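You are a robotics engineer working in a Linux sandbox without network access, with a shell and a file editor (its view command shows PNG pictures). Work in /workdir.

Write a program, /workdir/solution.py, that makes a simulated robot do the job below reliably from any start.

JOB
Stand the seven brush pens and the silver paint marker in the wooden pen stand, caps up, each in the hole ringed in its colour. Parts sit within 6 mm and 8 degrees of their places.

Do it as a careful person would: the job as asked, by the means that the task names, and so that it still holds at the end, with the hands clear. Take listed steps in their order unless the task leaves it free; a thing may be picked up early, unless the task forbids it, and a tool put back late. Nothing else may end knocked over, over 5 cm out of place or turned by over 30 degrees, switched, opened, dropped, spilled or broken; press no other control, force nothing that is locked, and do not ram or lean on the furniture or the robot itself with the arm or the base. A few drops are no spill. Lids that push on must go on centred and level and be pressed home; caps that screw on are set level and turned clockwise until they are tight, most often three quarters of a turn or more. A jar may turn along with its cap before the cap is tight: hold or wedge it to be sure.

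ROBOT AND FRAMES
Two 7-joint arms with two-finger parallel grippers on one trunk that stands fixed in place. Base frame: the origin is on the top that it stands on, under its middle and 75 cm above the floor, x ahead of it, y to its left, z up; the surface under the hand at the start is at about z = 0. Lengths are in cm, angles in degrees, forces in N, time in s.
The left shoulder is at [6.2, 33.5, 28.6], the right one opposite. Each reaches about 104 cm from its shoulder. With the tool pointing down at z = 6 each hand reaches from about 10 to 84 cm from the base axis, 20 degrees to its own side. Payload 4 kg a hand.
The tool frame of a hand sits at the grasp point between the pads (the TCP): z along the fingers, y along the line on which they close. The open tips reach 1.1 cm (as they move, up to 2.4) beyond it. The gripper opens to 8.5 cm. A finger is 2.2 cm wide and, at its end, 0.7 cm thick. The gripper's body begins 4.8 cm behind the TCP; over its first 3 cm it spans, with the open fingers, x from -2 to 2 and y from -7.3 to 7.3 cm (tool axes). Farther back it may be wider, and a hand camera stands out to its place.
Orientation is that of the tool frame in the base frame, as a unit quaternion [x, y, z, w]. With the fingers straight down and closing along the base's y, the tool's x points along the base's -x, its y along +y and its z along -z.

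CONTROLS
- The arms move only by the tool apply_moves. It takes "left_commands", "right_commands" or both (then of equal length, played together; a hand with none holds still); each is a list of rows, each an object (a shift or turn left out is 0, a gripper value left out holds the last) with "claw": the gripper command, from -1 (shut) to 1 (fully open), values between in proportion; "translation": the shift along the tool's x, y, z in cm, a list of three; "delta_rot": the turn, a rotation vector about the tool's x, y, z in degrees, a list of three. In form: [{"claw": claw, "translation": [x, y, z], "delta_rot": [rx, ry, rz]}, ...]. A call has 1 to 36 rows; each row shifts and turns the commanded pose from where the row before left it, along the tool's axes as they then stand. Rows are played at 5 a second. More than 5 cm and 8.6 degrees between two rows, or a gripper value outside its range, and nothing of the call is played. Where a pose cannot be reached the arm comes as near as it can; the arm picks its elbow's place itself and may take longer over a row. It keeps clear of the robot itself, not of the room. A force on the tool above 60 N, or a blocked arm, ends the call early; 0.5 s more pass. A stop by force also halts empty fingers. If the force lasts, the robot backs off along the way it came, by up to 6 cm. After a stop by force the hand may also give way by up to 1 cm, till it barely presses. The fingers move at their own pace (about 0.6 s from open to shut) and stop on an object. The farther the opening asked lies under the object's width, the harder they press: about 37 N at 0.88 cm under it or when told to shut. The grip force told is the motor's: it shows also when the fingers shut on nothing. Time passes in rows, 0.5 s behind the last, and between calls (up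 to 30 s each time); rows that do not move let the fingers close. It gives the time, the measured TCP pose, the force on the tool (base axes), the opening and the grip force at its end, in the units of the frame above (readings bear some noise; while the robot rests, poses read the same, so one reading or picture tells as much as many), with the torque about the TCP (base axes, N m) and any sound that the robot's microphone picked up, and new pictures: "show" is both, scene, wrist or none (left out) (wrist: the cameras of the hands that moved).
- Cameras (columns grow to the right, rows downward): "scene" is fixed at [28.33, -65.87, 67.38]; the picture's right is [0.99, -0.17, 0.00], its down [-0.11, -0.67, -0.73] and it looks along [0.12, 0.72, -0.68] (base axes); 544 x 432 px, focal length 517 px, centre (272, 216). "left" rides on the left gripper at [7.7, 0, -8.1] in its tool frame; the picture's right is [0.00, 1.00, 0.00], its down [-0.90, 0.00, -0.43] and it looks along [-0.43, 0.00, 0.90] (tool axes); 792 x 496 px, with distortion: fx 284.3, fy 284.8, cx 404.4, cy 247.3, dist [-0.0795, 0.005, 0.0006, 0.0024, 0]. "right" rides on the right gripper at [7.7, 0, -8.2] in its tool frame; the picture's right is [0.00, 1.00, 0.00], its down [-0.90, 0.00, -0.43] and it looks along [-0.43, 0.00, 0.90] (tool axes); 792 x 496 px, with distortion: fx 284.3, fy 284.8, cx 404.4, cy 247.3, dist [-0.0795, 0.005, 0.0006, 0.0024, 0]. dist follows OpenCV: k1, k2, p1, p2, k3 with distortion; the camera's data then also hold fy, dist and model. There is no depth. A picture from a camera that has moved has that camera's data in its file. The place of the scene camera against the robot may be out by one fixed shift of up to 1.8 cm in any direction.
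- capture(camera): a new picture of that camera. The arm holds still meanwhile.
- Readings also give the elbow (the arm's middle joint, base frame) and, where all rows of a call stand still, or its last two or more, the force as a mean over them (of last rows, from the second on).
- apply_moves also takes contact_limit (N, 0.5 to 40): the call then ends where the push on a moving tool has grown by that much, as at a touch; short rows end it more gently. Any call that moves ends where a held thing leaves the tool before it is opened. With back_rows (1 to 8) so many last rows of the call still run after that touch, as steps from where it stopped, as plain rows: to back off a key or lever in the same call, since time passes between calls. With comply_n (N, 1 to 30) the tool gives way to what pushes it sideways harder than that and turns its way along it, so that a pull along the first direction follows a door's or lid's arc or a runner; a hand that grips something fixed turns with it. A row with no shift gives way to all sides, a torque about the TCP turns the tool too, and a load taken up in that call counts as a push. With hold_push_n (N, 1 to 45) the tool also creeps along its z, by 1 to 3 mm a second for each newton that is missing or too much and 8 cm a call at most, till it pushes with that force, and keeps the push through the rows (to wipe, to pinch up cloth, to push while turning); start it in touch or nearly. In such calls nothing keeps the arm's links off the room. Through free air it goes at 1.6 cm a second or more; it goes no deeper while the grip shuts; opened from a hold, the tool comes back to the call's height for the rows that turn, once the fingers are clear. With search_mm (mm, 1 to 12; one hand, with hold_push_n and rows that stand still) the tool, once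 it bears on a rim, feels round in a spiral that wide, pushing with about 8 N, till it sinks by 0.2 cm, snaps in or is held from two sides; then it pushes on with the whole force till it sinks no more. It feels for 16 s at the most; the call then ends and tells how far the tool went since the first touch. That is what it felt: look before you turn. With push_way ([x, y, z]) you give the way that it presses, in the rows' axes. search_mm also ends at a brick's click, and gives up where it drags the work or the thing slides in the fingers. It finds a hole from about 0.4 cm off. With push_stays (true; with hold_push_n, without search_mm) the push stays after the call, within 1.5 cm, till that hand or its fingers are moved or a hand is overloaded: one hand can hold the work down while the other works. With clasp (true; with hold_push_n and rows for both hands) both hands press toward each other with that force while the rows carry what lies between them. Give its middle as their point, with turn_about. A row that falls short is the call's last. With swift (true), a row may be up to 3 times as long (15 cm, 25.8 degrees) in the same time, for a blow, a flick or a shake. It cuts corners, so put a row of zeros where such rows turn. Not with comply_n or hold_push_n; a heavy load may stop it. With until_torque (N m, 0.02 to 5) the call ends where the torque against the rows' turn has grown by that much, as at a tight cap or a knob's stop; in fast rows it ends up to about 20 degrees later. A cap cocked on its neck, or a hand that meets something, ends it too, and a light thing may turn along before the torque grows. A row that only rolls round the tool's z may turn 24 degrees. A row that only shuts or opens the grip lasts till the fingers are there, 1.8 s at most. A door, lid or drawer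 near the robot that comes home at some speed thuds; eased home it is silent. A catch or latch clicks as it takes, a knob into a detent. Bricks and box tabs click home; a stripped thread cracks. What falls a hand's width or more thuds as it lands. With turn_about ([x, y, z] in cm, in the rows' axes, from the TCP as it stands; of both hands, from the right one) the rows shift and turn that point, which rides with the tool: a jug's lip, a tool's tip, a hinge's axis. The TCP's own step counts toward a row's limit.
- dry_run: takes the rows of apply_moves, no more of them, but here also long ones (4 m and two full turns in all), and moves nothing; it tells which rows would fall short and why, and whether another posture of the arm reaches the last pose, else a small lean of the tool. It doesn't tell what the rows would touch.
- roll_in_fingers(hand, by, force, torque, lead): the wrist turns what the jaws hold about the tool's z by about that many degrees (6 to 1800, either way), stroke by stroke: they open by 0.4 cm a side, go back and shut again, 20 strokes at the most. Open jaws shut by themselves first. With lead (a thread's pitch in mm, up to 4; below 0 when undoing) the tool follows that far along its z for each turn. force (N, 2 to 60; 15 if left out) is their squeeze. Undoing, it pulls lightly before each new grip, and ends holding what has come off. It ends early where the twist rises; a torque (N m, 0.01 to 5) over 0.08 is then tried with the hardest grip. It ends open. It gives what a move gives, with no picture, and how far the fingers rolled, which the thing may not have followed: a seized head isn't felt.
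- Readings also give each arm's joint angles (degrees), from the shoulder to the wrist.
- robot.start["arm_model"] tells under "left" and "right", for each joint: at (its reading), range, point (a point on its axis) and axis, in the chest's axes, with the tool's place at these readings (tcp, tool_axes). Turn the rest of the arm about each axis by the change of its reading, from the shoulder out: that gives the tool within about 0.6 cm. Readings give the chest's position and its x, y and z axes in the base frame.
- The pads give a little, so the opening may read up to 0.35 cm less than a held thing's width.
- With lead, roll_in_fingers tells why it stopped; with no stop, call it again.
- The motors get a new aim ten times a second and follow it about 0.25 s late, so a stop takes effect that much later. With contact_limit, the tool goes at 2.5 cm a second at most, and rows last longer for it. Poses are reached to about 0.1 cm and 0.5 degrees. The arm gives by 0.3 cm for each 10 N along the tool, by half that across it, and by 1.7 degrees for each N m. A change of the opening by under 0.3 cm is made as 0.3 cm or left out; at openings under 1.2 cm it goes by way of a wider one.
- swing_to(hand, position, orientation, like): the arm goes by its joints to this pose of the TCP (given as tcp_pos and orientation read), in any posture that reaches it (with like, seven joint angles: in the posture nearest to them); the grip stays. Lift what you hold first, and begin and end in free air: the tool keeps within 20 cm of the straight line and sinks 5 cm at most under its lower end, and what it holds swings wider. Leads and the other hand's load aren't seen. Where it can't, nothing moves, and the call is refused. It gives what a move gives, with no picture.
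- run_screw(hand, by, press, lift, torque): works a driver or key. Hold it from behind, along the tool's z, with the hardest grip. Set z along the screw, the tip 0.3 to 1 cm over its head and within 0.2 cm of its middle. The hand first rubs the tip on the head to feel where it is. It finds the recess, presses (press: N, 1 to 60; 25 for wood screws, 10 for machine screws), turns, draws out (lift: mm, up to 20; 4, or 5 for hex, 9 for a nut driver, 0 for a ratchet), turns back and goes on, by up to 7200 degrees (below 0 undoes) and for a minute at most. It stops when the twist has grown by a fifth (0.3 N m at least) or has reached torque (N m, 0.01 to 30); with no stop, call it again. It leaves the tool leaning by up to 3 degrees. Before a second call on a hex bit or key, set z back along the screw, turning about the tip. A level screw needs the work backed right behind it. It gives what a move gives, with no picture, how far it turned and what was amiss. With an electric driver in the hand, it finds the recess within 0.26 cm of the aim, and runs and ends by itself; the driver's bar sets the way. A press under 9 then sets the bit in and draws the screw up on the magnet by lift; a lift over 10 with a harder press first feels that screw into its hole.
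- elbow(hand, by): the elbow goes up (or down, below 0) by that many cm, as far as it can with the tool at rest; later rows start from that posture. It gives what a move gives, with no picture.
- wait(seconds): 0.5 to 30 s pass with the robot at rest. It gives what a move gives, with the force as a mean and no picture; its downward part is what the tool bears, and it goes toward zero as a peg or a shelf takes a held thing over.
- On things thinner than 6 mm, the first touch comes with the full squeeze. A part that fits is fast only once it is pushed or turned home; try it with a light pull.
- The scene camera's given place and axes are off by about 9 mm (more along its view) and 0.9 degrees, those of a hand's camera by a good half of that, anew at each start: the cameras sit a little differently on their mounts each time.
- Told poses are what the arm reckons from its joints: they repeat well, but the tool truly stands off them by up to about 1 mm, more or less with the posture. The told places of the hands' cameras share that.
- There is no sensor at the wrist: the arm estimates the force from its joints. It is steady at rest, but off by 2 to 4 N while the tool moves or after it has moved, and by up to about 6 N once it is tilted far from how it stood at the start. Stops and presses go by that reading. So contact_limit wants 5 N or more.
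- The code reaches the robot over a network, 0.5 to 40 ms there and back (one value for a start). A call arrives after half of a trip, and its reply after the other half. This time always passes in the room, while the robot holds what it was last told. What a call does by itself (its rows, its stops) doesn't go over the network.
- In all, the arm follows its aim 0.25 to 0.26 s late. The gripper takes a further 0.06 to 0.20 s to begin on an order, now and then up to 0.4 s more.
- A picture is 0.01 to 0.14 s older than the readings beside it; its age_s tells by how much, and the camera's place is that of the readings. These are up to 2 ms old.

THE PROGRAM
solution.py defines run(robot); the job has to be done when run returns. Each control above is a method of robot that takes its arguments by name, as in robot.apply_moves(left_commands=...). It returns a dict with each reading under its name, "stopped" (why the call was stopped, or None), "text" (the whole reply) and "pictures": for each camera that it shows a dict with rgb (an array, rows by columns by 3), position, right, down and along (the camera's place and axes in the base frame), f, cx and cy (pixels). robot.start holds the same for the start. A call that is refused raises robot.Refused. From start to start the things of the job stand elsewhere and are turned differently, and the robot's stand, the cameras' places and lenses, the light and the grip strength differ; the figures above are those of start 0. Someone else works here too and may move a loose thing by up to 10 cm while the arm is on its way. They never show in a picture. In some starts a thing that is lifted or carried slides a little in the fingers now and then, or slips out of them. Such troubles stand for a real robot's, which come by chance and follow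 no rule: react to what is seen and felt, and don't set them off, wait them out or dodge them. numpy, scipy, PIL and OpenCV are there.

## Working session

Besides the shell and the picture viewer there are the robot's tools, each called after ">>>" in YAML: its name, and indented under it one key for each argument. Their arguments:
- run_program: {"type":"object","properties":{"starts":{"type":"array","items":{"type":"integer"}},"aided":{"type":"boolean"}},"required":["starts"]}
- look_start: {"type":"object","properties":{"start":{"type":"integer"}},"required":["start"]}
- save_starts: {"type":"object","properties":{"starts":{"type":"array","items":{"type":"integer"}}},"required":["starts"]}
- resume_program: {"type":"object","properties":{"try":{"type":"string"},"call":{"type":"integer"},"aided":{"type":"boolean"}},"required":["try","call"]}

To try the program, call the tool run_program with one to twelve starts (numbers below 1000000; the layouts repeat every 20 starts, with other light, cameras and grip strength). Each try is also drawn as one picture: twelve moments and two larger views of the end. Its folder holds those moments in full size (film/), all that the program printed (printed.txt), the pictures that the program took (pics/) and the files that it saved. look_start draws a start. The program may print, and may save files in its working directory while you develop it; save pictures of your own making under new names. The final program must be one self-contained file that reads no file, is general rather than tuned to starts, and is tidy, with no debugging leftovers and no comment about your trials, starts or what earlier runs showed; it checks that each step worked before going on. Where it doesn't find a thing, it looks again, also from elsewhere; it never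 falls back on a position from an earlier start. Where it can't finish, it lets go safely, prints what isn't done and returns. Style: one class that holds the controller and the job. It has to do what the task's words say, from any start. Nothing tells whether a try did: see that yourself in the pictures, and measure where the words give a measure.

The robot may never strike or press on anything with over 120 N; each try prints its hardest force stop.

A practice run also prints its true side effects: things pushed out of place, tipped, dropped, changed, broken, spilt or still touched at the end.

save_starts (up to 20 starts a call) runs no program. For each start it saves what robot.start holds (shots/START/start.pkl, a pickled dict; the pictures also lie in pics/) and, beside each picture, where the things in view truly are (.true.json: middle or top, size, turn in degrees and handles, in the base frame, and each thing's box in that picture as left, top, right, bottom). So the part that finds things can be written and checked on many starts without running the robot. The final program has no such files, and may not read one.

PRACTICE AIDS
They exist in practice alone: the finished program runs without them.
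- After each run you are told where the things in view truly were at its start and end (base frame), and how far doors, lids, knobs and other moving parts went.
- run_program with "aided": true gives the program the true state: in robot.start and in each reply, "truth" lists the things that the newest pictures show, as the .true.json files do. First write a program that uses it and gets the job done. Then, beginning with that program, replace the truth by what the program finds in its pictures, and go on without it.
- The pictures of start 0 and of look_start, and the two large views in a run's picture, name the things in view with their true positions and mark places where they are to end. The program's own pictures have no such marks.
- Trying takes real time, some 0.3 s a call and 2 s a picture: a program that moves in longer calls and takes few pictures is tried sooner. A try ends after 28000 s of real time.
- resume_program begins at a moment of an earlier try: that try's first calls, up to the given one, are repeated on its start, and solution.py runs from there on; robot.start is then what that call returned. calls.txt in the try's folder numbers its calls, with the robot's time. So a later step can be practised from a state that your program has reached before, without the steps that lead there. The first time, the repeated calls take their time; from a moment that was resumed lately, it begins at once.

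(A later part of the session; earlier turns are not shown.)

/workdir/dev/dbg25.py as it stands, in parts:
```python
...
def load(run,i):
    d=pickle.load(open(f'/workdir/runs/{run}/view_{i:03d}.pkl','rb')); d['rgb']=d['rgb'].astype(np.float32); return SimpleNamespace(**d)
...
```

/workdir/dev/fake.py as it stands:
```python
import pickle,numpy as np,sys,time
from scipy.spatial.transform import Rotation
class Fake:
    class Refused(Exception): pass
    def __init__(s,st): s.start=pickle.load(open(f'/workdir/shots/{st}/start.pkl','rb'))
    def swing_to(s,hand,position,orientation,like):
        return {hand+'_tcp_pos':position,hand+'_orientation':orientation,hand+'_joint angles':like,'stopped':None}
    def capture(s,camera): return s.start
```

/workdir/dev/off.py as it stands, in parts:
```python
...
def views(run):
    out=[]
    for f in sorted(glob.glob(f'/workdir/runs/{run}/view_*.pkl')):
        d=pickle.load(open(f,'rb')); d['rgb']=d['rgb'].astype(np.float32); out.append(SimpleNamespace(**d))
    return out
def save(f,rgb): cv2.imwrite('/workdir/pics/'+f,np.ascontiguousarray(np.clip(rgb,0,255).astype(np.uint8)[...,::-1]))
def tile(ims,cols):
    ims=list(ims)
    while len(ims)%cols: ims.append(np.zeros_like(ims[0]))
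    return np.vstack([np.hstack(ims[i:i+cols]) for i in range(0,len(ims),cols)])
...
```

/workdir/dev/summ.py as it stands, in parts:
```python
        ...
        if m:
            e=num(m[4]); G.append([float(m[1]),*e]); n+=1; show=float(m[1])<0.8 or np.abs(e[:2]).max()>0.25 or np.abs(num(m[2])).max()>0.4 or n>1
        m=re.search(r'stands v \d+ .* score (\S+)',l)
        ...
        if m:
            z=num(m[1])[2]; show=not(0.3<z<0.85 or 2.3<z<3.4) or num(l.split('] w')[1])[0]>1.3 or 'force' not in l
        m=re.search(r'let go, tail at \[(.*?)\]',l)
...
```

>>> run_program:
  starts: [44063,7771,52005,61013,70314,81115,92236,13377,24458,35599,46682,57766]
  aided: true

```text
start 44063: the program ran to its end; ended at 459 s after 215 calls; force stops 0; side effects: none; picture: runs/019_start44063/film.png
truly, at the start (base frame, cm): sky blue brush pen middle [29.7, 24.8, 0.6], turned -102.0 degrees; paint marker middle [29.6, 18.2, 0.6], turned -112.0 degrees; red brush pen middle [22.5, 15.9, 0.6], turned -94.0 degrees; orange brush pen middle [37.1, 4.5, 0.6], turned 164.0 degrees; lime brush pen middle [34.9, 7.7, 0.6], turned 175.0 degrees; yellow brush pen middle [26.9, -7.2, 0.6], turned -73.0 degrees; navy brush pen middle [37.7, -20.0, 0.6], turned -98.0 degrees; pink brush pen middle [27.8, -12.6, 0.6], turned -67.0 degrees; orange pen cap middle [35.8, -0.4, 0.7], turned 164.0 degrees; yellow pen cap middle [31.8, -5.7, 0.7], turned -73.0 degrees; pink pen cap middle [32.5, -10.6, 0.7], turned -67.0 degrees; lime pen cap middle [34.6, 2.6, 0.6], turned 175.0 degrees; pen pot middle [50.0, 32.0, 4.9], turned -90.0 degrees; sky blue pen cap middle [34.7, 23.9, 0.6], turned -102.0 degrees; drawing marker middle [25.4, 2.8, 0.6],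 turned -79.0 degrees; cartoon sheet middle [27.0, 5.0, 0.0], its own corners [[20.3, 13.1, 0.0], [20.4, -3.6, 0.0], [33.8, -3.1, 0.0], [33.5, 13.6, 0.0]], 100% lying open
truly, at the end (base frame, cm): sky blue brush pen middle [45.2, 20.1, 7.1], turned -75.0 degrees; paint marker middle [45.0, 16.0, 6.9], turned -90.0 degrees; red brush pen middle [44.7, 11.8, 7.1], turned -91.0 degrees; orange brush pen middle [45.0, 8.1, 7.1], turned -104.0 degrees; lime brush pen middle [45.3, 4.1, 7.1], turned -104.0 degrees; yellow brush pen middle [45.0, 0.0, 7.1], turned -59.0 degrees; navy brush pen middle [44.9, -4.1, 7.1], turned -121.0 degrees; pink brush pen middle [44.9, -8.0, 7.1], turned -75.0 degrees; yellow pen cap middle [44.9, 0.1, 12.3], turned -59.0 degrees; navy pen cap middle [44.8, -4.0, 12.3], turned -121.0 degrees; lime pen cap middle [45.5, 4.2, 12.3], turned -104.0 degrees; orange pen cap middle [45.0, 8.2, 12.3], turned -104.0 degrees; pink pen cap middle [44.9, -8.0, 12.3], turned -75.0 degrees; red pen cap middle [44.4, 11.5, 12.2], turned -91.0 degrees; paint marker cap middle [44.9, 16.1, 12.6], turned -90.0 degrees; sky blue pen cap middle [45.4, 20.2, 12.3], turned -75.0 degrees
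truly, parts that move: dial turns from 0 (shut) to 355 (open) degrees: 0 at the start, 0 to 0 on the way, 0 at the end
All eight pens stand in their holes.
 456.2

start 7771: the program ran to its end; ended at 447 s after 211 calls; force stops 0; side effects: none; picture: runs/019_start7771/film.png
truly, at the start (base frame, cm): sky blue brush pen middle [36.2, 32.6, 0.6], turned -122.0 degrees; paint marker middle [34.6, 23.2, 0.6], turned -112.0 degrees; red brush pen middle [30.8, 20.6, 0.6], turned -99.0 degrees; orange brush pen middle [42.5, 7.9, 0.6], turned 171.0 degrees; lime brush pen middle [39.9, 12.7, 0.6], turned 175.0 degrees; yellow brush pen middle [31.9, -2.2, 0.6], turned -73.0 degrees; navy brush pen middle [33.8, -5.1, 0.6], turned -66.0 degrees; pink brush pen middle [33.1, -13.3, 0.6], turned -55.0 degrees; pen pot middle [55.0, 37.0, 4.9], turned -90.0 degrees; sky blue pen cap middle [40.6, 29.9, 0.6], turned -122.0 degrees; dial middle [49.0, 50.0, 4.8], turned to 0.0 degrees (shut 0.0, open 355.0); paint marker cap middle [39.9, 21.1, 0.6], turned -112.0 degrees; red pen cap middle [35.9, 19.6, 0.6], turned -99.0 degrees; kitchen timer middle [49.0, 50.0, 1.7], turned -80.0 degrees; yellow pen cap middle [36.8, -0.7, 0.7], turned -73.0 degrees; navy pen cap middle [38.5, -2.9, 0.7], turned -66.0 degrees
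truly, at the end (base frame, cm): sky blue brush pen middle [49.9, 25.0, 7.1], turned -75.0 degrees; paint marker middle [50.0, 21.0, 6.9], turned -75.0 degrees; red brush pen middle [50.0, 17.0, 7.1], turned -120.0 degrees; orange brush pen middle [50.0, 12.7, 7.1], turned -89.0 degrees; lime brush pen middle [50.0, 9.1, 7.1], turned -91.0 degrees; yellow brush pen middle [50.1, 5.0, 7.1], turned -60.0 degrees; navy brush pen middle [50.0, 1.0, 7.1], turned -60.0 degrees; pink brush pen middle [49.9, -3.0, 7.1], turned -60.0 degrees; yellow pen cap middle [50.0, 5.0, 12.3], turned -60.0 degrees; lime pen cap middle [50.0, 9.2, 12.3], turned -91.0 degrees; navy pen cap middle [49.9, 1.0, 12.3], turned -60.0 degrees; orange pen cap middle [50.0, 12.4, 12.3], turned -89.0 degrees; pink pen cap middle [49.9, -3.1, 12.3], turned -60.0 degrees; red pen cap middle [50.0, 17.0, 12.3], turned -120.0 degrees; paint marker cap middle [50.0, 21.0, 12.6], turned -75.0 degrees; sky blue pen cap middle [49.9, 25.1, 12.3], turned -75.0 degrees
truly, parts that move: dial turns from 0 (shut) to 355 (open) degrees: 0 at the start, 0 to 0 on the way, 0 at the end
All eight pens stand in their holes.
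 444.1

start 52005: the program ran to its end; ended at 425 s after 204 calls; force stops 0; side effects: none; picture: runs/019_start52005/film.png
truly, at the start (base frame, cm): sky blue brush pen middle [38.7, 23.1, 0.6], turned -119.0 degrees; paint marker middle [34.6, 18.2, 0.6], turned -112.0 degrees; red brush pen middle [30.8, 15.6, 0.6], turned -99.0 degrees; orange brush pen middle [42.1, 4.5, 0.6], turned 164.0 degrees; lime brush pen middle [39.9, 7.7, 0.6], turned 175.0 degrees; yellow brush pen middle [31.9, -7.2, 0.6], turned -73.0 degrees; navy brush pen middle [33.8, -10.1, 0.6], turned -66.0 degrees; pink brush pen middle [41.9, -17.1, 0.6], turned -77.0 degrees; pen pot middle [55.0, 32.0, 4.9], turned -90.0 degrees; sky blue pen cap middle [43.3, 20.7, 0.6], turned -119.0 degrees; dial middle [49.0, 45.0, 4.8], turned to 0.0 degrees (shut 0.0, open 355.0); paint marker cap middle [39.9, 16.1, 0.6], turned -112.0 degrees; kitchen timer middle [49.0, 45.0, 1.7], turned -80.0 degrees; yellow pen cap middle [36.8, -5.7, 0.7], turned -73.0 degrees; orange pen cap middle [40.8, -0.4, 0.7], turned 164.0 degrees; navy pen cap middle [38.5, -7.9, 0.7], turned -66.0 degrees
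truly, at the end (base frame, cm): sky blue brush pen middle [49.9, 20.0, 7.1], turned -89.0 degrees; paint marker middle [50.0, 16.0, 6.9], turned -120.0 degrees; red brush pen middle [50.0, 12.0, 7.1], turned -103.0 degrees; orange brush pen middle [50.0, 8.0, 7.1], turned -120.0 degrees; lime brush pen middle [50.0, 3.9, 7.1], turned -119.0 degrees; yellow brush pen middle [50.1, 0.0, 7.1], turned -59.0 degrees; navy brush pen middle [49.9, -4.0, 7.1], turned -59.0 degrees; pink brush pen middle [50.0, -7.8, 7.1], turned -59.0 degrees; yellow pen cap middle [50.0, 0.0, 12.3], turned -59.0 degrees; lime pen cap middle [50.0, 4.0, 12.3], turned -119.0 degrees; navy pen cap middle [49.8, -4.0, 12.3], turned -59.0 degrees; orange pen cap middle [49.9, 8.1, 12.3], turned -120.0 degrees; pink pen cap middle [49.9, -7.6, 12.3], turned -59.0 degrees; red pen cap middle [50.0, 11.9, 12.3], turned -103.0 degrees; paint marker cap middle [50.0, 16.0, 12.6], turned -120.0 degrees; sky blue pen cap middle [49.9, 20.1, 12.3], turned -89.0 degrees
truly, parts that move: dial turns from 0 (shut) to 355 (open) degrees: 0 at the start, 0 to 0 on the way, 0 at the end
All eight pens stand in their holes.
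 422.2

start 61013: the program ran to its end; ended at 499 s after 222 calls; force stops 0; side effects: none; picture: runs/019_start61013/film.png
truly, at the start (base frame, cm): sky blue brush pen middle [37.0, 28.1, 0.6], turned -89.0 degrees; paint marker middle [29.6, 18.2, 0.6], turned -112.0 degrees; red brush pen middle [22.8, 16.5, 0.6], turned -100.0 degrees; orange brush pen middle [37.1, 4.5, 0.6], turned 164.0 degrees; lime brush pen middle [34.9, 7.7, 0.6], turned 175.0 degrees; yellow brush pen middle [26.9, -7.2, 0.6], turned -73.0 degrees; navy brush pen middle [28.8, -10.1, 0.6], turned -66.0 degrees; pink brush pen middle [25.4, -13.4, 0.6], turned -75.0 degrees; orange pen cap middle [35.8, -0.4, 0.7], turned 164.0 degrees; lime pen cap middle [34.6, 2.6, 0.6], turned 175.0 degrees; yellow pen cap middle [31.8, -5.7, 0.7], turned -73.0 degrees; navy pen cap middle [33.5, -7.9, 0.7], turned -66.0 degrees; pink pen cap middle [30.4, -12.1, 0.7], turned -75.0 degrees; desk lamp plug middle [66.3, 47.0, 13.0], turned -90.0 degrees; drawing marker middle [25.4, 2.8, 0.6], turned -79.0 degrees; cartoon sheet middle [27.0, 5.0, 0.0], its own corners [[20.3, 13.1, 0.0], [20.4, -3.6, 0.0], [33.8, -3.1, 0.0], [33.5, 13.6, 0.0]], 100% lying open
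truly, at the end (base frame, cm): sky blue brush pen middle [45.0, 19.9, 7.1], turned -59.0 degrees; paint marker middle [45.0, 16.0, 6.9], turned -90.0 degrees; red brush pen middle [45.0, 11.9, 7.1], turned -59.0 degrees; orange brush pen middle [45.0, 8.0, 7.1], turned -105.0 degrees; lime brush pen middle [45.1, 3.7, 7.1], turned -104.0 degrees; yellow brush pen middle [45.1, -0.3, 7.1], turned -60.0 degrees; navy brush pen middle [45.0, -4.0, 7.1], turned -74.0 degrees; pink brush pen middle [44.8, -8.2, 7.1], turned -73.0 degrees; yellow pen cap middle [45.2, -0.4, 12.3], turned -60.0 degrees; lime pen cap middle [45.1, 3.6, 12.3], turned -104.0 degrees; navy pen cap middle [44.9, -4.0, 12.3], turned -74.0 degrees; orange pen cap middle [45.0, 8.1, 12.3], turned -105.0 degrees; pink pen cap middle [44.6, -8.4, 12.3], turned -73.0 degrees; red pen cap middle [45.0, 11.8, 12.3], turned -59.0 degrees; paint marker cap middle [45.0, 16.0, 12.6], turned -90.0 degrees; sky blue pen cap middle [45.0, 20.0, 12.3], turned -59.0 degrees
truly, parts that move: dial turns from 0 (shut) to 355 (open) degrees: 0 at the start, 0 to 0 on the way, 0 at the end
Trouble: the sky blue pen is out of reach.
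All eight pens stand in their holes.
 496.4

start 70314: the program ran to its end; ended at 448 s after 203 calls; force stops 0; side effects: none; picture: runs/019_start70314/film.png
truly, at the start (base frame, cm): sky blue brush pen middle [28.8, 25.3, 0.6], turned -118.0 degrees; paint marker middle [29.6, 18.2, 0.6], turned -112.0 degrees; red brush pen middle [25.8, 15.6, 0.6], turned -99.0 degrees; orange brush pen middle [37.5, 5.0, 0.6], turned 161.0 degrees; lime brush pen middle [34.9, 7.7, 0.6], turned 175.0 degrees; yellow brush pen middle [38.1, -19.5, 0.6], turned -86.0 degrees; navy brush pen middle [28.8, -10.1, 0.6], turned -65.0 degrees; pink brush pen middle [27.4, -12.9, 0.6], turned -69.0 degrees; dish of blue paint middle [55.0, -8.0, 1.5], turned -90.0 degrees; dish of yellow paint middle [54.0, -20.5, 1.5], turned -90.0 degrees; yellow pen cap middle [43.2, -19.1, 0.7], turned -86.0 degrees; orange pen cap middle [35.9, 0.1, 0.7], turned 161.0 degrees; navy pen cap middle [33.5, -7.9, 0.7], turned -65.0 degrees; pink pen cap middle [32.2, -11.2, 0.7], turned -69.0 degrees; pen pot middle [50.0, 32.0, 4.9], turned -90.0 degrees; lime pen cap middle [34.6, 2.6, 0.6], turned 175.0 degrees
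truly, at the end (base frame, cm): sky blue brush pen middle [45.0, 19.9, 7.1], turned -74.0 degrees; paint marker middle [45.0, 16.0, 6.9], turned -90.0 degrees; red brush pen middle [45.3, 12.0, 7.1], turned -59.0 degrees; orange brush pen middle [45.0, 8.0, 7.1], turned -102.0 degrees; lime brush pen middle [44.9, 4.1, 7.1], turned -104.0 degrees; yellow brush pen middle [45.0, 0.0, 7.1], turned -59.0 degrees; navy brush pen middle [45.0, -3.9, 7.1], turned -74.0 degrees; pink brush pen middle [44.9, -8.0, 7.1], turned -106.0 degrees; yellow pen cap middle [45.0, 0.0, 12.3], turned -59.0 degrees; lime pen cap middle [44.9, 4.2, 12.3], turned -104.0 degrees; navy pen cap middle [44.9, -3.9, 12.3], turned -74.0 degrees; orange pen cap middle [45.0, 8.0, 12.3], turned -102.0 degrees; pink pen cap middle [44.8, -8.1, 12.3], turned -106.0 degrees; red pen cap middle [45.6, 11.8, 12.3], turned -59.0 degrees; paint marker cap middle [45.0, 16.0, 12.6], turned -90.0 degrees; sky blue pen cap middle [45.0, 20.0, 12.3], turned -74.0 degrees
truly, parts that move: dial turns from 0 (shut) to 355 (open) degrees: 0 at the start, 0 to 0 on the way, 0 at the end
All eight pens stand in their holes.
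 445.7

start 81115: the program ran to its end; ended at 448 s after 214 calls; force stops 0; side effects: none; picture: runs/019_start81115/film.png
truly, at the start (base frame, cm): sky blue brush pen middle [28.8, 21.1, 0.6], turned -115.0 degrees; paint marker middle [31.8, 26.2, 0.6], turned -140.0 degrees; red brush pen middle [25.8, 15.6, 0.6], turned -99.0 degrees; orange brush pen middle [37.1, 4.5, 0.6], turned 164.0 degrees; lime brush pen middle [34.9, 7.7, 0.6], turned 175.0 degrees; yellow brush pen middle [26.9, -7.2, 0.6], turned -73.0 degrees; navy brush pen middle [38.0, -20.6, 0.6], turned -85.0 degrees; pink brush pen middle [23.9, -14.2, 0.6], turned -55.0 degrees; pen pot middle [50.0, 32.0, 4.9], turned -90.0 degrees; navy pen cap middle [43.1, -20.1, 0.7], turned -85.0 degrees; dish of blue paint middle [55.0, -8.0, 1.5], turned -90.0 degrees; dish of yellow paint middle [54.0, -20.5, 1.5], turned -90.0 degrees; yellow pen cap middle [31.8, -5.7, 0.7], turned -73.0 degrees; dial middle [44.0, 45.0, 4.8], turned to 0.0 degrees (shut 0.0, open 355.0); orange pen cap middle [35.8, -0.4, 0.7], turned 164.0 degrees; paint marker cap middle [35.4, 21.9, 0.6], turned -140.0 degrees
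truly, at the end (base frame, cm): sky blue brush pen middle [45.0, 19.9, 7.1], turned -74.0 degrees; paint marker middle [45.0, 16.0, 6.9], turned -90.0 degrees; red brush pen middle [45.0, 11.9, 7.1], turned -89.0 degrees; orange brush pen middle [44.7, 8.1, 7.1], turned -107.0 degrees; lime brush pen middle [45.0, 4.0, 7.1], turned -104.0 degrees; yellow brush pen middle [45.0, 0.0, 7.1], turned -60.0 degrees; navy brush pen middle [45.0, -4.0, 7.1], turned -120.0 degrees; pink brush pen middle [45.0, -8.0, 7.1], turned -74.0 degrees; yellow pen cap middle [44.9, 0.1, 12.3], turned -60.0 degrees; lime pen cap middle [45.1, 4.1, 12.3], turned -104.0 degrees; navy pen cap middle [45.0, -3.9, 12.3], turned -120.0 degrees; orange pen cap middle [44.4, 8.3, 12.3], turned -107.0 degrees; pink pen cap middle [45.0, -8.0, 12.3], turned -74.0 degrees; red pen cap middle [45.1, 11.8, 12.3], turned -89.0 degrees; paint marker cap middle [45.0, 16.0, 12.6], turned -90.0 degrees; sky blue pen cap middle [44.9, 20.0, 12.3], turned -74.0 degrees
truly, parts that move: dial turns from 0 (shut) to 355 (open) degrees: 0 at the start, 0 to 0 on the way, 0 at the end
All eight pens stand in their holes.
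 445.4

start 92236: the program ran to its end; ended at 408 s after 202 calls; force stops 0; side effects: none; picture: runs/019_start92236/film.png
truly, at the start (base frame, cm): sky blue brush pen middle [28.9, 15.0, 0.6], turned -130.0 degrees; paint marker middle [29.6, 8.2, 0.6], turned -112.0 degrees; red brush pen middle [25.8, 5.6, 0.6], turned -99.0 degrees; orange brush pen middle [37.1, -5.5, 0.6], turned 164.0 degrees; lime brush pen middle [34.9, -2.3, 0.6], turned 175.0 degrees; yellow brush pen middle [26.9, -17.2, 0.6], turned -73.0 degrees; navy brush pen middle [28.8, -20.1, 0.6], turned -66.0 degrees; pink brush pen middle [30.8, -25.0, 0.6], turned -59.0 degrees; pen pot middle [50.0, 22.0, 4.9], turned -90.0 degrees; sky blue pen cap middle [32.9, 11.8, 0.6], turned -130.0 degrees; paint marker cap middle [34.9, 6.1, 0.6], turned -112.0 degrees; dish of yellow paint middle [54.0, -30.5, 1.5], turned -90.0 degrees; dish of blue paint middle [55.0, -18.0, 1.5], turned -90.0 degrees; red pen cap middle [30.9, 4.7, 0.6], turned -99.0 degrees; dial middle [44.0, 35.0, 4.8], turned to 0.0 degrees (shut 0.0, open 355.0); pink pen cap middle [35.3, -22.4, 0.7], turned -59.0 degrees
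truly, at the end (base frame, cm): sky blue brush pen middle [45.0, 10.0, 7.1], turned -105.0 degrees; paint marker middle [45.0, 5.9, 6.9], turned -60.0 degrees; red brush pen middle [45.0, 2.0, 7.1], turned -119.0 degrees; orange brush pen middle [45.0, -2.1, 7.1], turned -75.0 degrees; lime brush pen middle [45.1, -6.0, 7.1], turned -119.0 degrees; yellow brush pen middle [45.3, -9.7, 7.1], turned -94.0 degrees; navy brush pen middle [45.0, -14.0, 7.1], turned -89.0 degrees; pink brush pen middle [45.0, -18.1, 7.1], turned -89.0 degrees; orange pen cap middle [44.9, -2.1, 12.3], turned -75.0 degrees; lime pen cap middle [45.1, -5.9, 12.3], turned -119.0 degrees; red pen cap middle [45.0, 2.0, 12.3], turned -119.0 degrees; yellow pen cap middle [45.5, -9.3, 12.2], turned -94.0 degrees; navy pen cap middle [45.0, -13.9, 12.3], turned -89.0 degrees; paint marker cap middle [45.0, 6.0, 12.6], turned -60.0 degrees; pink pen cap middle [45.0, -18.1, 12.3], turned -89.0 degrees; sky blue pen cap middle [45.1, 10.1, 12.3], turned -105.0 degrees
truly, parts that move: dial turns from 0 (shut) to 355 (open) degrees: 0 at the start, 0 to 0 on the way, 0 at the end
All eight pens stand in their holes.
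 405.6

start 13377: the program ran to its end; ended at 422 s after 207 calls; force stops 0; side effects: none; picture: runs/019_start13377/film.png
truly, at the start (base frame, cm): sky blue brush pen middle [33.7, 21.7, 0.6], turned -100.0 degrees; paint marker middle [29.6, 13.2, 0.6], turned -112.0 degrees; red brush pen middle [24.8, 11.2, 0.6], turned -102.0 degrees; orange brush pen middle [37.1, -0.5, 0.6], turned 164.0 degrees; lime brush pen middle [34.9, 2.7, 0.6], turned 175.0 degrees; yellow brush pen middle [26.9, -12.2, 0.6], turned -73.0 degrees; navy brush pen middle [30.3, -22.3, 0.6], turned -77.0 degrees; pink brush pen middle [28.5, -17.6, 0.6], turned -66.0 degrees; pen pot middle [50.0, 27.0, 4.9], turned -90.0 degrees; sky blue pen cap middle [38.8, 20.9, 0.6], turned -100.0 degrees; paint marker cap middle [34.9, 11.1, 0.6], turned -112.0 degrees; red pen cap middle [29.8, 10.1, 0.6], turned -102.0 degrees; dial middle [44.0, 40.0, 4.8], turned to 0.0 degrees (shut 0.0, open 355.0); navy pen cap middle [35.3, -21.2, 0.7], turned -77.0 degrees; pink pen cap middle [33.2, -15.5, 0.7], turned -66.0 degrees; dish of blue paint middle [55.0, -13.0, 1.5], turned -90.0 degrees
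truly, at the end (base frame, cm): sky blue brush pen middle [45.2, 15.2, 7.1], turned -89.0 degrees; paint marker middle [45.0, 11.0, 6.9], turned -90.0 degrees; red brush pen middle [45.0, 7.0, 7.1], turned -104.0 degrees; orange brush pen middle [45.0, 3.0, 7.1], turned -105.0 degrees; lime brush pen middle [45.1, -1.0, 7.1], turned -120.0 degrees; yellow brush pen middle [45.0, -5.0, 7.1], turned -74.0 degrees; navy brush pen middle [45.0, -9.0, 7.1], turned -74.0 degrees; pink brush pen middle [45.0, -13.0, 7.1], turned -90.0 degrees; yellow pen cap middle [44.9, -4.9, 12.3], turned -74.0 degrees; lime pen cap middle [45.1, -0.9, 12.3], turned -120.0 degrees; navy pen cap middle [45.0, -8.9, 12.3], turned -74.0 degrees; orange pen cap middle [45.0, 3.1, 12.3], turned -105.0 degrees; pink pen cap middle [45.0, -13.1, 12.3], turned -90.0 degrees; red pen cap middle [45.0, 6.9, 12.3], turned -104.0 degrees; paint marker cap middle [45.1, 11.0, 12.6], turned -90.0 degrees; sky blue pen cap middle [45.4, 15.5, 12.2], turned -89.0 degrees
truly, parts that move: dial turns from 0 (shut) to 355 (open) degrees: 0 at the start, 0 to 0 on the way, 0 at the end
All eight pens stand in their holes.
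 419.9

start 24458: the program ran to its end; ended at 411 s after 205 calls; force stops 0; side effects: none; picture: runs/019_start24458/film.png
truly, at the start (base frame, cm): sky blue brush pen middle [34.8, 22.4, 0.6], turned -123.0 degrees; paint marker middle [34.6, 13.2, 0.6], turned -112.0 degrees; red brush pen middle [30.8, 10.6, 0.6], turned -99.0 degrees; orange brush pen middle [42.2, 0.7, 0.6], turned 170.0 degrees; lime brush pen middle [39.9, 2.7, 0.6], turned 175.0 degrees; yellow brush pen middle [33.6, -11.3, 0.6], turned -75.0 degrees; navy brush pen middle [41.0, -22.9, 0.6], turned -57.0 degrees; pink brush pen middle [33.5, -17.6, 0.6], turned -66.0 degrees; sky blue pen cap middle [39.2, 19.7, 0.6], turned -123.0 degrees; pen pot middle [55.0, 27.0, 4.9], turned -90.0 degrees; pink pen cap middle [38.2, -15.5, 0.7], turned -66.0 degrees; navy pen cap middle [45.3, -20.1, 0.7], turned -57.0 degrees; paint marker cap middle [39.9, 11.1, 0.6], turned -112.0 degrees; yellow pen cap middle [38.6, -9.9, 0.7], turned -75.0 degrees; red pen cap middle [35.9, 9.7, 0.6], turned -99.0 degrees; orange pen cap middle [41.3, -4.4, 0.7], turned 170.0 degrees
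truly, at the end (base frame, cm): sky blue brush pen middle [50.0, 15.0, 7.1], turned -119.0 degrees; paint marker middle [50.0, 11.0, 6.9], turned -105.0 degrees; red brush pen middle [50.0, 7.0, 7.1], turned -119.0 degrees; orange brush pen middle [50.0, 3.0, 7.1], turned -89.0 degrees; lime brush pen middle [49.7, -1.0, 7.1], turned -120.0 degrees; yellow brush pen middle [49.8, -5.1, 7.1], turned -59.0 degrees; navy brush pen middle [50.1, -8.7, 7.1], turned -59.0 degrees; pink brush pen middle [50.2, -12.8, 7.1], turned -60.0 degrees; lime pen cap middle [49.5, -0.9, 12.3], turned -120.0 degrees; orange pen cap middle [49.9, 3.1, 12.3], turned -89.0 degrees; yellow pen cap middle [49.6, -5.2, 12.3], turned -59.0 degrees; red pen cap middle [49.9, 6.9, 12.3], turned -119.0 degrees; navy pen cap middle [50.1, -8.5, 12.3], turned -59.0 degrees; paint marker cap middle [50.0, 11.0, 12.6], turned -105.0 degrees; pink pen cap middle [50.3, -12.6, 12.3], turned -60.0 degrees; sky blue pen cap middle [50.0, 15.1, 12.3], turned -119.0 degrees
truly, parts that move: dial turns from 0 (shut) to 355 (open) degrees: 0 at the start, 0 to 0 on the way, 0 at the end
All eight pens stand in their holes.
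 408.9

start 35599: the program ran to its end; ended at 454 s after 224 calls; force stops 0; side effects: none; picture: runs/019_start35599/film.png
truly, at the start (base frame, cm): sky blue brush pen middle [33.9, 16.1, 0.6], turned -115.0 degrees; paint marker middle [38.9, 18.8, 0.6], turned -110.0 degrees; red brush pen middle [28.6, 10.6, 0.6], turned -98.0 degrees; orange brush pen middle [42.1, -0.5, 0.6], turned 164.0 degrees; lime brush pen middle [39.9, 2.7, 0.6], turned 175.0 degrees; yellow brush pen middle [40.6, -23.9, 0.6], turned -87.0 degrees; navy brush pen middle [33.8, -15.1, 0.6], turned -66.0 degrees; pink brush pen middle [33.5, -17.6, 0.6], turned -66.0 degrees; dial middle [49.0, 40.0, 4.8], turned to 0.0 degrees (shut 0.0, open 355.0); desk lamp plug middle [71.3, 42.0, 13.0], turned -90.0 degrees; pen pot middle [55.0, 27.0, 4.9], turned -90.0 degrees; navy pen cap middle [38.5, -12.9, 0.7], turned -66.0 degrees; pink pen cap middle [38.2, -15.5, 0.7], turned -66.0 degrees; orange pen cap middle [40.8, -5.4, 0.7], turned 164.0 degrees; kitchen timer middle [49.0, 40.0, 1.7], turned -80.0 degrees; lime pen cap middle [39.6, -2.4, 0.6], turned 175.0 degrees
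truly, at the end (base frame, cm): sky blue brush pen middle [50.1, 15.0, 7.1], turned -120.0 degrees; paint marker middle [50.0, 11.0, 6.9], turned -120.0 degrees; red brush pen middle [49.8, 7.2, 7.1], turned -121.0 degrees; orange brush pen middle [50.0, 2.9, 7.1], turned -119.0 degrees; lime brush pen middle [50.0, -1.0, 7.1], turned -120.0 degrees; yellow brush pen middle [50.0, -4.9, 7.1], turned -120.0 degrees; navy brush pen middle [50.1, -9.0, 7.1], turned -60.0 degrees; pink brush pen middle [49.9, -13.0, 7.1], turned 0.0 degrees; orange pen cap middle [49.9, 3.0, 12.3], turned -119.0 degrees; lime pen cap middle [50.0, -0.9, 12.3], turned -120.0 degrees; red pen cap middle [49.6, 7.2, 12.3], turned -121.0 degrees; yellow pen cap middle [50.0, -4.8, 12.3], turned -120.0 degrees; navy pen cap middle [50.0, -8.9, 12.3], turned -60.0 degrees; paint marker cap middle [50.1, 11.0, 12.6], turned -120.0 degrees; sky blue pen cap middle [50.1, 15.1, 12.3], turned -120.0 degrees; pink pen cap middle [50.0, -13.1, 12.3], turned 0.0 degrees
truly, parts that move: dial turns from 0 (shut) to 355 (open) degrees: 0 at the start, 0 to 0 on the way, 0 at the end
Trouble: the pink pen isn't where it was.
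All eight pens stand in their holes.
 451.3

start 46682: the program ran to its end; ended at 414 s after 206 calls; force stops 0; side effects: none; picture: runs/019_start46682/film.png
truly, at the start (base frame, cm): sky blue brush pen middle [35.6, 20.6, 0.6], turned -112.0 degrees; paint marker middle [34.6, 13.2, 0.6], turned -112.0 degrees; red brush pen middle [30.8, 10.6, 0.6], turned -99.0 degrees; orange brush pen middle [42.1, -0.5, 0.6], turned 164.0 degrees; lime brush pen middle [39.9, 2.7, 0.6], turned 175.0 degrees; yellow brush pen middle [25.7, -10.2, 0.6], turned -94.0 degrees; navy brush pen middle [44.1, -24.4, 0.6], turned -59.0 degrees; pink brush pen middle [28.2, -18.1, 0.6], turned -92.0 degrees; pen pot middle [55.0, 27.0, 4.9], turned -90.0 degrees; navy pen cap middle [48.5, -21.7, 0.7], turned -59.0 degrees; dish of yellow paint middle [59.0, -25.5, 1.5], turned -90.0 degrees; dial middle [49.0, 40.0, 4.8], turned to 0.0 degrees (shut 0.0, open 355.0); dish of blue paint middle [60.0, -13.0, 1.5], turned -90.0 degrees; sky blue pen cap middle [40.4, 18.8, 0.6], turned -112.0 degrees; rinsing glass middle [57.0, -39.0, 4.6], turned -90.0 degrees; kitchen timer middle [49.0, 40.0, 1.7], turned -80.0 degrees
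truly, at the end (base frame, cm): sky blue brush pen middle [50.0, 15.0, 7.1], turned -120.0 degrees; paint marker middle [50.0, 11.0, 6.9], turned -105.0 degrees; red brush pen middle [50.1, 6.9, 7.1], turned -120.0 degrees; orange brush pen middle [50.1, 3.2, 7.1], turned -119.0 degrees; lime brush pen middle [50.2, -1.1, 7.1], turned -119.0 degrees; yellow brush pen middle [50.2, -5.1, 7.1], turned -59.0 degrees; navy brush pen middle [49.9, -9.0, 7.1], turned -60.0 degrees; pink brush pen middle [50.0, -13.0, 7.1], turned -59.0 degrees; yellow pen cap middle [50.3, -5.2, 12.3], turned -59.0 degrees; navy pen cap middle [49.8, -9.0, 12.3], turned -60.0 degrees; lime pen cap middle [50.4, -1.1, 12.3], turned -119.0 degrees; orange pen cap middle [50.1, 3.4, 12.3], turned -119.0 degrees; pink pen cap middle [49.9, -13.1, 12.3], turned -59.0 degrees; red pen cap middle [50.0, 6.8, 12.3], turned -120.0 degrees; paint marker cap middle [50.0, 11.0, 12.6], turned -105.0 degrees; sky blue pen cap middle [50.0, 15.1, 12.3], turned -120.0 degrees
truly, parts that move: dial turns from 0 (shut) to 355 (open) degrees: 0 at the start, 0 to 0 on the way, 0 at the end
All eight pens stand in their holes.
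 411.6

start 57766: the program ran to its end; ended at 499 s after 214 calls; force stops 0; side effects: none; picture: runs/019_start57766/film.png
truly, at the start (base frame, cm): sky blue brush pen middle [28.8, 6.1, 0.6], turned -115.0 degrees; paint marker middle [29.6, 3.2, 0.6], turned -112.0 degrees; red brush pen middle [25.8, 0.6, 0.6], turned -99.0 degrees; orange brush pen middle [37.1, -10.5, 0.6], turned 164.0 degrees; lime brush pen middle [34.9, -7.3, 0.6], turned 175.0 degrees; yellow brush pen middle [26.9, -22.2, 0.6], turned -73.0 degrees; navy brush pen middle [35.4, -31.1, 0.6], turned -43.0 degrees; pink brush pen middle [23.5, -28.9, 0.6], turned -89.0 degrees; dish of yellow paint middle [54.0, -35.5, 1.5], turned -90.0 degrees; dish of blue paint middle [55.0, -23.0, 1.5], turned -90.0 degrees; navy pen cap middle [38.9, -27.3, 0.7], turned -43.0 degrees; pen pot middle [50.0, 17.0, 4.9], turned -90.0 degrees; rinsing glass middle [52.0, -49.0, 4.6], turned -90.0 degrees; desk lamp plug middle [66.3, 32.0, 13.0], turned -90.0 degrees; lid middle [57.0, -62.0, 21.0], turned -90.0 degrees; orange pen cap middle [35.8, -15.4, 0.7], turned 164.0 degrees
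truly, at the end (base frame, cm): sky blue brush pen middle [45.2, 5.2, 7.1], turned -105.0 degrees; paint marker middle [45.0, 1.0, 6.9], turned -120.0 degrees; red brush pen middle [45.0, -3.0, 7.1], turned -119.0 degrees; orange brush pen middle [45.0, -6.9, 7.1], turned -75.0 degrees; lime brush pen middle [45.0, -10.9, 7.1], turned -89.0 degrees; yellow brush pen middle [45.0, -15.0, 7.1], turned -88.0 degrees; navy brush pen middle [45.0, -18.9, 7.1], turned -105.0 degrees; pink brush pen middle [45.0, -23.0, 7.1], turned -104.0 degrees; red pen cap middle [45.0, -3.0, 12.3], turned -119.0 degrees; orange pen cap middle [45.0, -6.9, 12.3], turned -75.0 degrees; paint marker cap middle [45.1, 1.1, 12.6], turned -120.0 degrees; lime pen cap middle [45.0, -10.8, 12.3], turned -89.0 degrees; sky blue pen cap middle [45.4, 5.5, 12.3], turned -105.0 degrees; yellow pen cap middle [44.9, -14.9, 12.3], turned -88.0 degrees; navy pen cap middle [45.0, -18.9, 12.3], turned -105.0 degrees; pink pen cap middle [44.9, -23.0, 12.3], turned -104.0 degrees
truly, parts that move: dial turns from 0 (shut) to 355 (open) degrees: 0 at the start, 0 to 0 on the way, 0 at the end
All eight pens stand in their holes.
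 496.3
```

```bash
cd /workdir/dev; python3 summ.py '019_*'
```

```text
== 019_start13377 All eight pens stand in their holes.
 sky blue |  99.5 stop short by [-0.06 0.05 0.87] F [0.7, -0.8, 1.6] w 1.03 stopped in row 26 (right hand): the force on the tool change
 silver |  147.8 stop short by [-0.01 0.05 0.98] F [0.4, -1.2, -0.3] w 1.12 stopped in row 26 (right hand): the force on the tool change
 navy |  228.9 gauge v 25 q 0.75 tail shift [-0.09 -0.02 -0.22] tilt -0.1 err [-0.05 -0.04 -0.09] 0
 orange |  364.1 stop short by [ 0.09 -0.03 0.89] F [2.3, -1.6, 1.1] w 1.03 stopped in row 25 (right hand): the force on the tool change
 red |  401.2 stop short by [0.01 0.09 0.88] F [1.3, -0.4, 1.6] w 1.03 stopped in row 25 (right hand): the force on the tool change
== 019_start24458 All eight pens stand in their holes.
 navy |  82.5 gauge v 13 q 0.75 tail shift [-0.05 -0.03 -0.08] tilt 0.1 err [0.01 0.02 0.02] 0
 navy |  89.8 stop short by [-0.07 -0.02 0.87] F [-2.3, -0.5, 2.0] w 1.04 stopped in row 27 (left hand): the force on the tool changed
 silver |  131.6 stop short by [-0.03 0.06 0.95] F [-0.8, -1.9, 3.7] w 1.12 stopped in row 25 (right hand): the force on the tool change
 yellow |  172.6 stop short by [-0.1 -0.13 0.89] F [-0.9, -1.6, 1.5] w 1.04 stopped in row 26 (left hand): the force on the tool changed
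 sky blue |  212.6 stop short by [-0.06 0.04 0.9 ] F [-1.8, -1.5, 2.8] w 1.04 stopped in row 26 (right hand): the force on the tool change
 pink |  247.3 gauge v 29 q 0.74 tail shift [0.19 0.11 0.07] tilt -0.8 err [ 0.15 0.11 -0.05] 1
 pink |  254.9 stop short by [ 0.04 -0.03 0.87] F [-2.3, -1.5, 1.5] w 1.04 stopped in row 27 (left hand): the force on the tool changed
 red |  296.2 stop short by [-0. 0.04 0.86] F [-1.3, -1.0, 3.4] w 1.04 stopped in row 27 (right hand): the force on the tool change
== 019_start35599 All eight pens stand in their holes.
 silver |  102.8 stop short by [-0.05 0.05 3.55] F [-2.7, -2.4, -0.3] w 1.12 stopped in row 11 (right hand): the force on the tool change
 lime |  240.7 gauge v 25 q 0.75 tail shift [-0.01 0.01 0.18] tilt -0.1 err [ 0.01 -0.06 0.04] 0
 lime |  247.8 stop short by [-0.06 0.06 0.93] F [-3.2, -1.6, 0.4] w 1.04 stopped in row 25 (right hand): the force on the tool change
 orange |  288.9 stop short by [ 0.04 -0.03 0.86] F [-3.2, -2.0, 1.5] w 1.04 stopped in row 27 (right hand): the force on the tool change
 navy |  364.1 gauge v 38 q 0.78 tail shift [-0.02 -0.01 -0.05] tilt 0.2 err [-0. -0.01 0. ] 0
 pink |  393.3 pick v 41 pink score 0.79 moved [ 0.38 -0.93 0. -1.33 0. ] err [-0.01 0.02 -0.02] truth ([33.9, -18.5, 0.6], 23.0, 90)
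 pink | Trouble: the pink pen isn't where it was.
 pink |  394.1 find again pink
 pink |  402.4 measure_pen v 43 pink score 0.82 moved [ 0.02 -0.03 0. -0.33 0. ] err [ 0.07 0.03 -0.02] truth ([33.9, -18.5, 0.6], 23.0, 90)
 pink |  402.4 measure_pen v 43 pink score 0.83 moved [-0.04 -0.03 -0.05 -0.37 0.92] err [0.05 0.04 0.09] truth ([33.9, -18.5, 0.6], 23.0, 90)
== 019_start44063 All eight pens stand in their holes.
 |  61.5 doubtful {'navy'}
 navy |  61.5 find again navy
 navy |  76.0 measure_pen v 14 navy score 0.69 moved [ 0.03 -0.02 0. -0.01 0. ] err [ 0.09 -0.05 -0.02] truth ([37.7, -20.0, 0.6], -8.0, 90)
 navy |  76.0 measure_pen v 14 navy score 0.69 moved [ 0. -0.02 0.04 -0.03 0.26] err [ 0.07 -0.05 0.02] truth ([37.7, -20.0, 0.6], -8.0, 90)
 navy |  103.7 stop short by [-0.02 0.01 0.88] F [-4.3, -0.3, -2.5] w 1.04 stopped in row 27 (right hand): the force on the tool change
 silver |  139.6 stop short by [-0.03 0.07 0.94] F [-1.9, 0.7, -1.5] w 1.12 stopped in row 26 (right hand): the force on the tool change
 sky blue |  195.9 stop short by [-0.08 0.02 0.85] F [-2.6, -0.7, -0.3] w 1.04 stopped in row 26 (right hand): the force on the tool change
 pink |  241.5 stop short by [-0.06 -0.02 0.89] F [1.4, 0.3, 0.2] w 1.04 stopped in row 27 (left hand): the force on the tool changed
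 yellow |  290.0 stop short by [-0.04 -0.05 0.9 ] F [0.3, 2.0, 0.7] w 1.04 stopped in row 25 (left hand): the force on the tool changed
 lime |  325.6 gauge v 36 q 0.75 tail shift [-0.02 0.01 -0.1 ] tilt 0.1 err [-0. -0.02 -0.09] 0
 lime |  332.6 stop short by [-0.03 0.03 0.85] F [-3.1, -2.1, 0.0] w 1.04 stopped in row 25 (right hand): the force on the tool change
 orange |  372.6 stop short by [0.02 0.04 0.85] F [-3.9, -2.1, 0.3] w 1.04 stopped in row 25 (right hand): the force on the tool change
== 019_start46682 All eight pens stand in their holes.
 navy |  85.3 gauge v 13 q 0.77 tail shift [-0.06 -0.04 -0.13] tilt 0.1 err [-0.03 -0.07 -0.03] 1
 sky blue |  134.5 stop short by [-0.03 0.1 0.95] F [-0.3, -2.3, 1.4] w 1.03 stopped in row 25 (right hand): the force on the tool change
 silver |  180.9 stop short by [0.01 0.05 0.99] F [0.0, -0.5, 2.3] w 1.1 stopped in row 25 (right hand): the force on the tool change
 red |  226.9 stop short by [0.06 0.04 0.93] F [-0.8, -1.8, 0.2] w 1.03 stopped in row 25 (right hand): the force on the tool change
 lime |  273.9 stop short by [-0.01 0.03 0.96] F [0.1, -1.5, 2.0] w 1.03 stopped in row 25 (right hand): the force on the tool change
 orange |  315.0 stop short by [0.03 0.06 0.91] F [-1.4, -1.0, 0.8] w 1.03 stopped in row 25 (right hand): the force on the tool change
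 pink |  355.5 stop short by [-0.06 -0.05 0.85] F [-1.3, -2.3, 1.9] w 1.03 stopped in row 26 (left hand): the force on the tool changed
== 019_start52005 All eight pens stand in their holes.
 sky blue |  97.7 stop short by [-0.08 0.01 0.86] F [0.3, -3.1, 2.0] w 1.04 stopped in row 26 (right hand): the force on the tool change
 pink |  140.2 stop short by [-0.04 -0.03 0.85] F [-0.8, 1.7, 0.7] w 1.04 stopped in row 26 (left hand): the force on the tool changed
 silver |  180.3 stop short by [-0.07 0.07 0.99] F [2.6, -1.0, 1.0] w 1.12 stopped in row 25 (right hand): the force on the tool change
 navy |  215.9 gauge v 25 q 0.78 tail shift [-0.03 -0.02 -0.07] tilt 0.1 err [-0.05 -0.07 -0.1 ] 1
 yellow |  276.1 stop short by [-0.04 -0.04 0.86] F [-0.9, 2.3, -0.4] w 1.04 stopped in row 25 (left hand): the force on the tool changed
 red |  316.2 stop short by [-0.06 0.01 0.88] F [1.3, -3.6, 0.5] w 1.04 stopped in row 25 (right hand): the force on the tool change
 lime |  364.8 stop short by [-0. 0.05 0.9 ] F [2.2, 1.3, 1.1] w 1.04 stopped in row 26 (right hand): the force on the tool change
 orange |  404.5 stop short by [-0.04 0.11 0.9 ] F [3.1, 0.3, -1.1] w 1.04 stopped in row 26 (right hand): the force on the tool change
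== 019_start57766 All eight pens stand in their holes.
 red |  218.5 stop short by [-0.06 0.11 0.93] F [0.4, 1.3, -4.1] w 1.04 stopped in row 25 (right hand): the force on the tool change
 lime |  265.0 gauge v 25 q 0.77 tail shift [ 0.01 -0. 0.1 ] tilt 0.0 err [ 0. -0.04 -0.05] 1
 orange |  320.8 pick v 28 orange score 0.64 moved [0.07 0.23 0. 0.53 0. ] err [-0.03 -0.09 -0.02] truth ([37.1, -10.5, 0.6], 254.0, 90)
 silver |  434.9 stop short by [0.02 0.03 0.94] F [-1.1, 2.8, -0.3] w 1.12 stopped in row 25 (right hand): the force on the tool change
 pink |  477.4 stop short by [ 0.03 -0.11 0.86] F [-1.3, -0.2, -0.5] w 1.04 stopped in row 25 (left hand): the force on the tool changed
== 019_start61013 All eight pens stand in their holes.
 sky blue |  70.8 bring round sky blue
 sky blue | Trouble: the sky blue pen is out of reach.
 silver |  107.1 stop short by [0.05 0.05 0.94] F [-0.6, -2.8, 0.8] w 1.11 stopped in row 26 (right hand): the force on the tool change
 lime |  186.7 gauge v 21 q 0.75 tail shift [ 0.03 -0.01 -0.12] tilt 0.0 err [ 0.05 0.03 -0.03] 1
 sky blue |  251.9 bring round sky blue
 navy |  395.2 gauge v 38 q 0.76 tail shift [-0.01 -0. -0.18] tilt 0.4 err [ 0.05 -0.04 0.01] 0
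 pink |  430.5 pick v 41 pink score 0.85 moved [0.1 0. 0. 0.51 0. ] err [ 0.31 0.1 -0.02] truth ([25.4, -13.4, 0.6], 15.0, 90)
== 019_start70314 All eight pens stand in their holes.
 silver |  98.9 stop short by [0.06 0.03 0.92] F [-3.7, 1.4, -0.7] w 1.12 stopped in row 27 (right hand): the force on the tool change
 navy |  379.0 gauge v 37 q 0.79 tail shift [ 0.16 0.04 -0.12] tilt 0.0 err [ 0.01 -0.08 -0.06] 0
 navy |  386.3 stop short by [-0.03 -0.06 0.86] F [-0.7, -0.9, -2.3] w 1.04 stopped in row 27 (left hand): the force on the tool changed
== 019_start7771 All eight pens stand in their holes.
 orange |  91.9 stop short by [0.05 0.01 0.95] F [0.6, -0.1, 4.0] w 1.05 stopped in row 26 (right hand): the force on the tool change
 sky blue |  143.3 stop short by [-0.06 -0. 0.89] F [0.7, -1.0, 4.5] w 1.05 stopped in row 27 (right hand): the force on the tool change
 silver |  202.6 stop short by [0.01 0.04 1.03] F [0.3, -0.8, 4.7] w 1.12 stopped in row 26 (right hand): the force on the tool change
 navy |  247.4 stop short by [ 0.02 -0.09 0.89] F [-1.8, -0.4, 4.2] w 1.05 stopped in row 25 (left hand): the force on the tool changed
 yellow |  347.4 stop short by [-0.02 -0.08 0.91] F [-2.7, -0.6, 2.4] w 1.05 stopped in row 26 (left hand): the force on the tool changed
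 pink |  432.4 stop short by [-0.01 -0.08 0.88] F [-1.4, -0.3, 2.8] w 1.05 stopped in row 26 (left hand): the force on the tool changed
== 019_start81115 All eight pens stand in their holes.
 |  61.1 doubtful {'navy'}
 navy |  61.1 find again navy
 navy |  75.7 measure_pen v 14 navy score 0.69 moved [ 0.02 0.01 0. -0.11 0. ] err [ 0.09 0.03 -0.02] truth ([38.0, -20.6, 0.6], 5.0, 90)
 navy |  75.7 measure_pen v 14 navy score 0.70 moved [ 0.02 0.01 -0.09 -0.13 1. ] err [ 0.09 0.02 -0.12] truth ([38.0, -20.6, 0.6], 5.0, 90)
 navy |  96.3 gauge v 16 q 0.62 tail shift [-0.03 0.01 -0.05] tilt 0.1 err [ 0.07 0.1 -0.09] 1
 silver |  139.1 stop short by [-0. -0.01 0.94] F [5.8, 0.3, 3.5] w 1.1 stopped in row 26 (right hand): the force on the tool change
 sky blue |  181.5 gauge v 24 q 0.74 tail shift [ 0.06 0.02 -0.05] tilt -0.2 err [ 0.02 0.01 -0.07] 0
 yellow |  236.9 stop short by [-0.01 -0.07 0.92] F [-1.9, -2.6, -1.3] w 1.03 stopped in row 25 (left hand): the force on the tool changed
 lime |  277.7 stop short by [0.08 0.02 0.88] F [2.6, 0.2, 1.8] w 1.03 stopped in row 27 (right hand): the force on the tool change
 red |  375.2 gauge v 40 q 0.63 tail shift [ 0.1 0. -0.13] tilt -0.4 err [ 0.02 0.03 -0.1 ] 1
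 pink |  423.9 stop short by [ 0.08 -0.03 0.93] F [-2.5, -3.2, -3.0] w 1.03 stopped in row 26 (left hand): the force on the tool changed
== 019_start92236 All eight pens stand in their holes.
 silver |  93.2 stop short by [0.02 0. 0.97] F [0.0, 2.6, 2.9] w 1.12 stopped in row 24 (left hand): the force on the tool changed
 navy |  167.4 gauge v 21 q 0.76 tail shift [-0.02 -0. -0.1 ] tilt 0.4 err [ 0.01 -0. 0.01] 0
 sky blue |  207.5 gauge v 25 q 0.75 tail shift [ 0.15 -0.04 0.02] tilt -0.2 err [ 0.13 -0.05 0.04] 1
 sky blue |  214.6 stop short by [0.04 0.07 0.9 ] F [-1.1, 0.1, 0.7] w 1.05 stopped in row 25 (right hand): the force on the tool change
 red |  300.2 stop short by [0.06 0.03 0.9 ] F [-0.6, 1.3, -0.1] w 1.05 stopped in row 26 (right hand): the force on the tool change
 lime |  340.2 stop short by [-0.05 0.05 0.94] F [-1.7, 1.1, 0.1] w 1.05 stopped in row 26 (right hand): the force on the tool change
 orange |  393.0 stop short by [-0.02 0. 0.87] F [0.8, 2.6, 3.3] w 1.05 stopped in row 27 (left hand): the force on the tool changed
pick [ 0.82  0.05 -0.   -0.02] [0.05 0.11 0.08 0.  ] gauge [ 0.93  0.02 -0.01 -0.02] [0.1  0.06 0.05 0.06] stands [0.4  0.49 0.61]
```

```bash
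cd /workdir/dev; sed -i 's/show=not(0.3<z<0.85 or 2.3<z<3.4)/show=not(0.3<z<1.15 or 2.3<z<3.6)/; s/show=float(m\[1\])<0.8 or/show=float(m[1])<0.6 or/' summ.py; cat > dbg42.py <<'E'
from off import *
import os
for run in sorted(glob.glob('/workdir/runs/01[2-9]_*')):
    if '016' in run[-20:-8] or '/017' in run: continue
    fs=sorted(glob.glob(run+'/view_*.pkl')); first={}; out=[]
    for n,f in enumerate(fs):
        d=pickle.load(open(f,'rb'))
        for k,t in d['truth'].items():
            if 'cap' in k or 'centre' not in t: continue
            c=np.array(t['centre'])
            if k in first and c[2]<1.2+5*('brush pen' not in k and 'marker' not in k) and np.linalg.norm(c-first[k])>0.5: out.append(f"{k} v{n} {d['tag']} {(c-first[k]).round(1)}")
            first[k]=c
    if out: print(os.path.basename(run),out)
E
python3 dbg42.py
```

```text
012_start13 ['drawing marker v28 insert [0.5 0.1 0. ]', 'sky blue brush pen v34 pick [ -2.1 -20.4   0. ]', 'cartoon sheet v34 pick [-0.7  0.1  0. ]', 'drawing marker v34 pick [-0.7  0.   0. ]']
013_start102 ['drawing marker v26 inspect [0.5 0.1 0. ]']
013_start104 ['pink brush pen v31 pick [ 0.5 -1.4  0. ]']
013_start106 ['paint marker v28 pick [-1.1 -2.5  0. ]']
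015_start304 ['pink brush pen v34 pick [ 0.3 -1.   0. ]']
015_start314 ['pink brush pen v31 pick [ 0.2 -1.1  0. ]']
015_start315 ['drawing marker v26 inspect [0.5 0.1 0. ]']
015_start318 ['drawing marker v33 pick [0.6 0.1 0. ]']
015_start319 ['drawing marker v27 inspect [0.5 0.1 0. ]', 'pink brush pen v35 pick [ 0.6 -1.5  0. ]']
018_start1284 ['drawing marker v37 pick [0.5 0.1 0. ]', 'pink brush pen v41 pick [ 0.4 -1.3  0. ]']
018_start412350 ['drawing marker v20 inspect [0.5 0.1 0. ]']
018_start44063 ['drawing marker v39 pick [0.5 0.1 0. ]']
018_start5581 ['drawing marker v33 pick [0.5 0.1 0. ]']
019_start13377 ['drawing marker v34 inspect [0.5 0.1 0. ]']
019_start35599 ['pink brush pen v37 pick [ 0.4 -0.9  0. ]']
019_start46682 ['drawing marker v30 inspect [0.5 0.1 0. ]']
019_start61013 ['sky blue brush pen v29 pick [ -2.  -20.4   0. ]']
019_start7771 ['drawing marker v30 inspect [0.5 0.1 0. ]']
```

```bash
cd /workdir; grep -l "doubtful {" runs/01[2-9]*/log.txt | while read f; do echo $f $(grep -h "doubtful {" $f); done; cd dev; cat > dbg43.py <<'E'
from off import *
V=views('019_start44063'); 
save('s44063.png',tile([v.rgb for v in V if v.tag=='survey'][:2],2))
E
python3 dbg43.py
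```

```text
runs/012_start13/log.txt 67.5 doubtful {'sky blue'}
runs/012_start8/log.txt 54.4 doubtful {'pink'}
runs/015_start304/log.txt 59.8 doubtful {'yellow'}
runs/015_start315/log.txt 57.1 doubtful {'navy'}
runs/018_start1284/log.txt 60.2 doubtful {'yellow'}
runs/018_start44063/log.txt 60.9 doubtful {'navy'}
runs/019_start44063/log.txt 61.5 doubtful {'navy'}
runs/019_start81115/log.txt 61.1 doubtful {'navy'}
```

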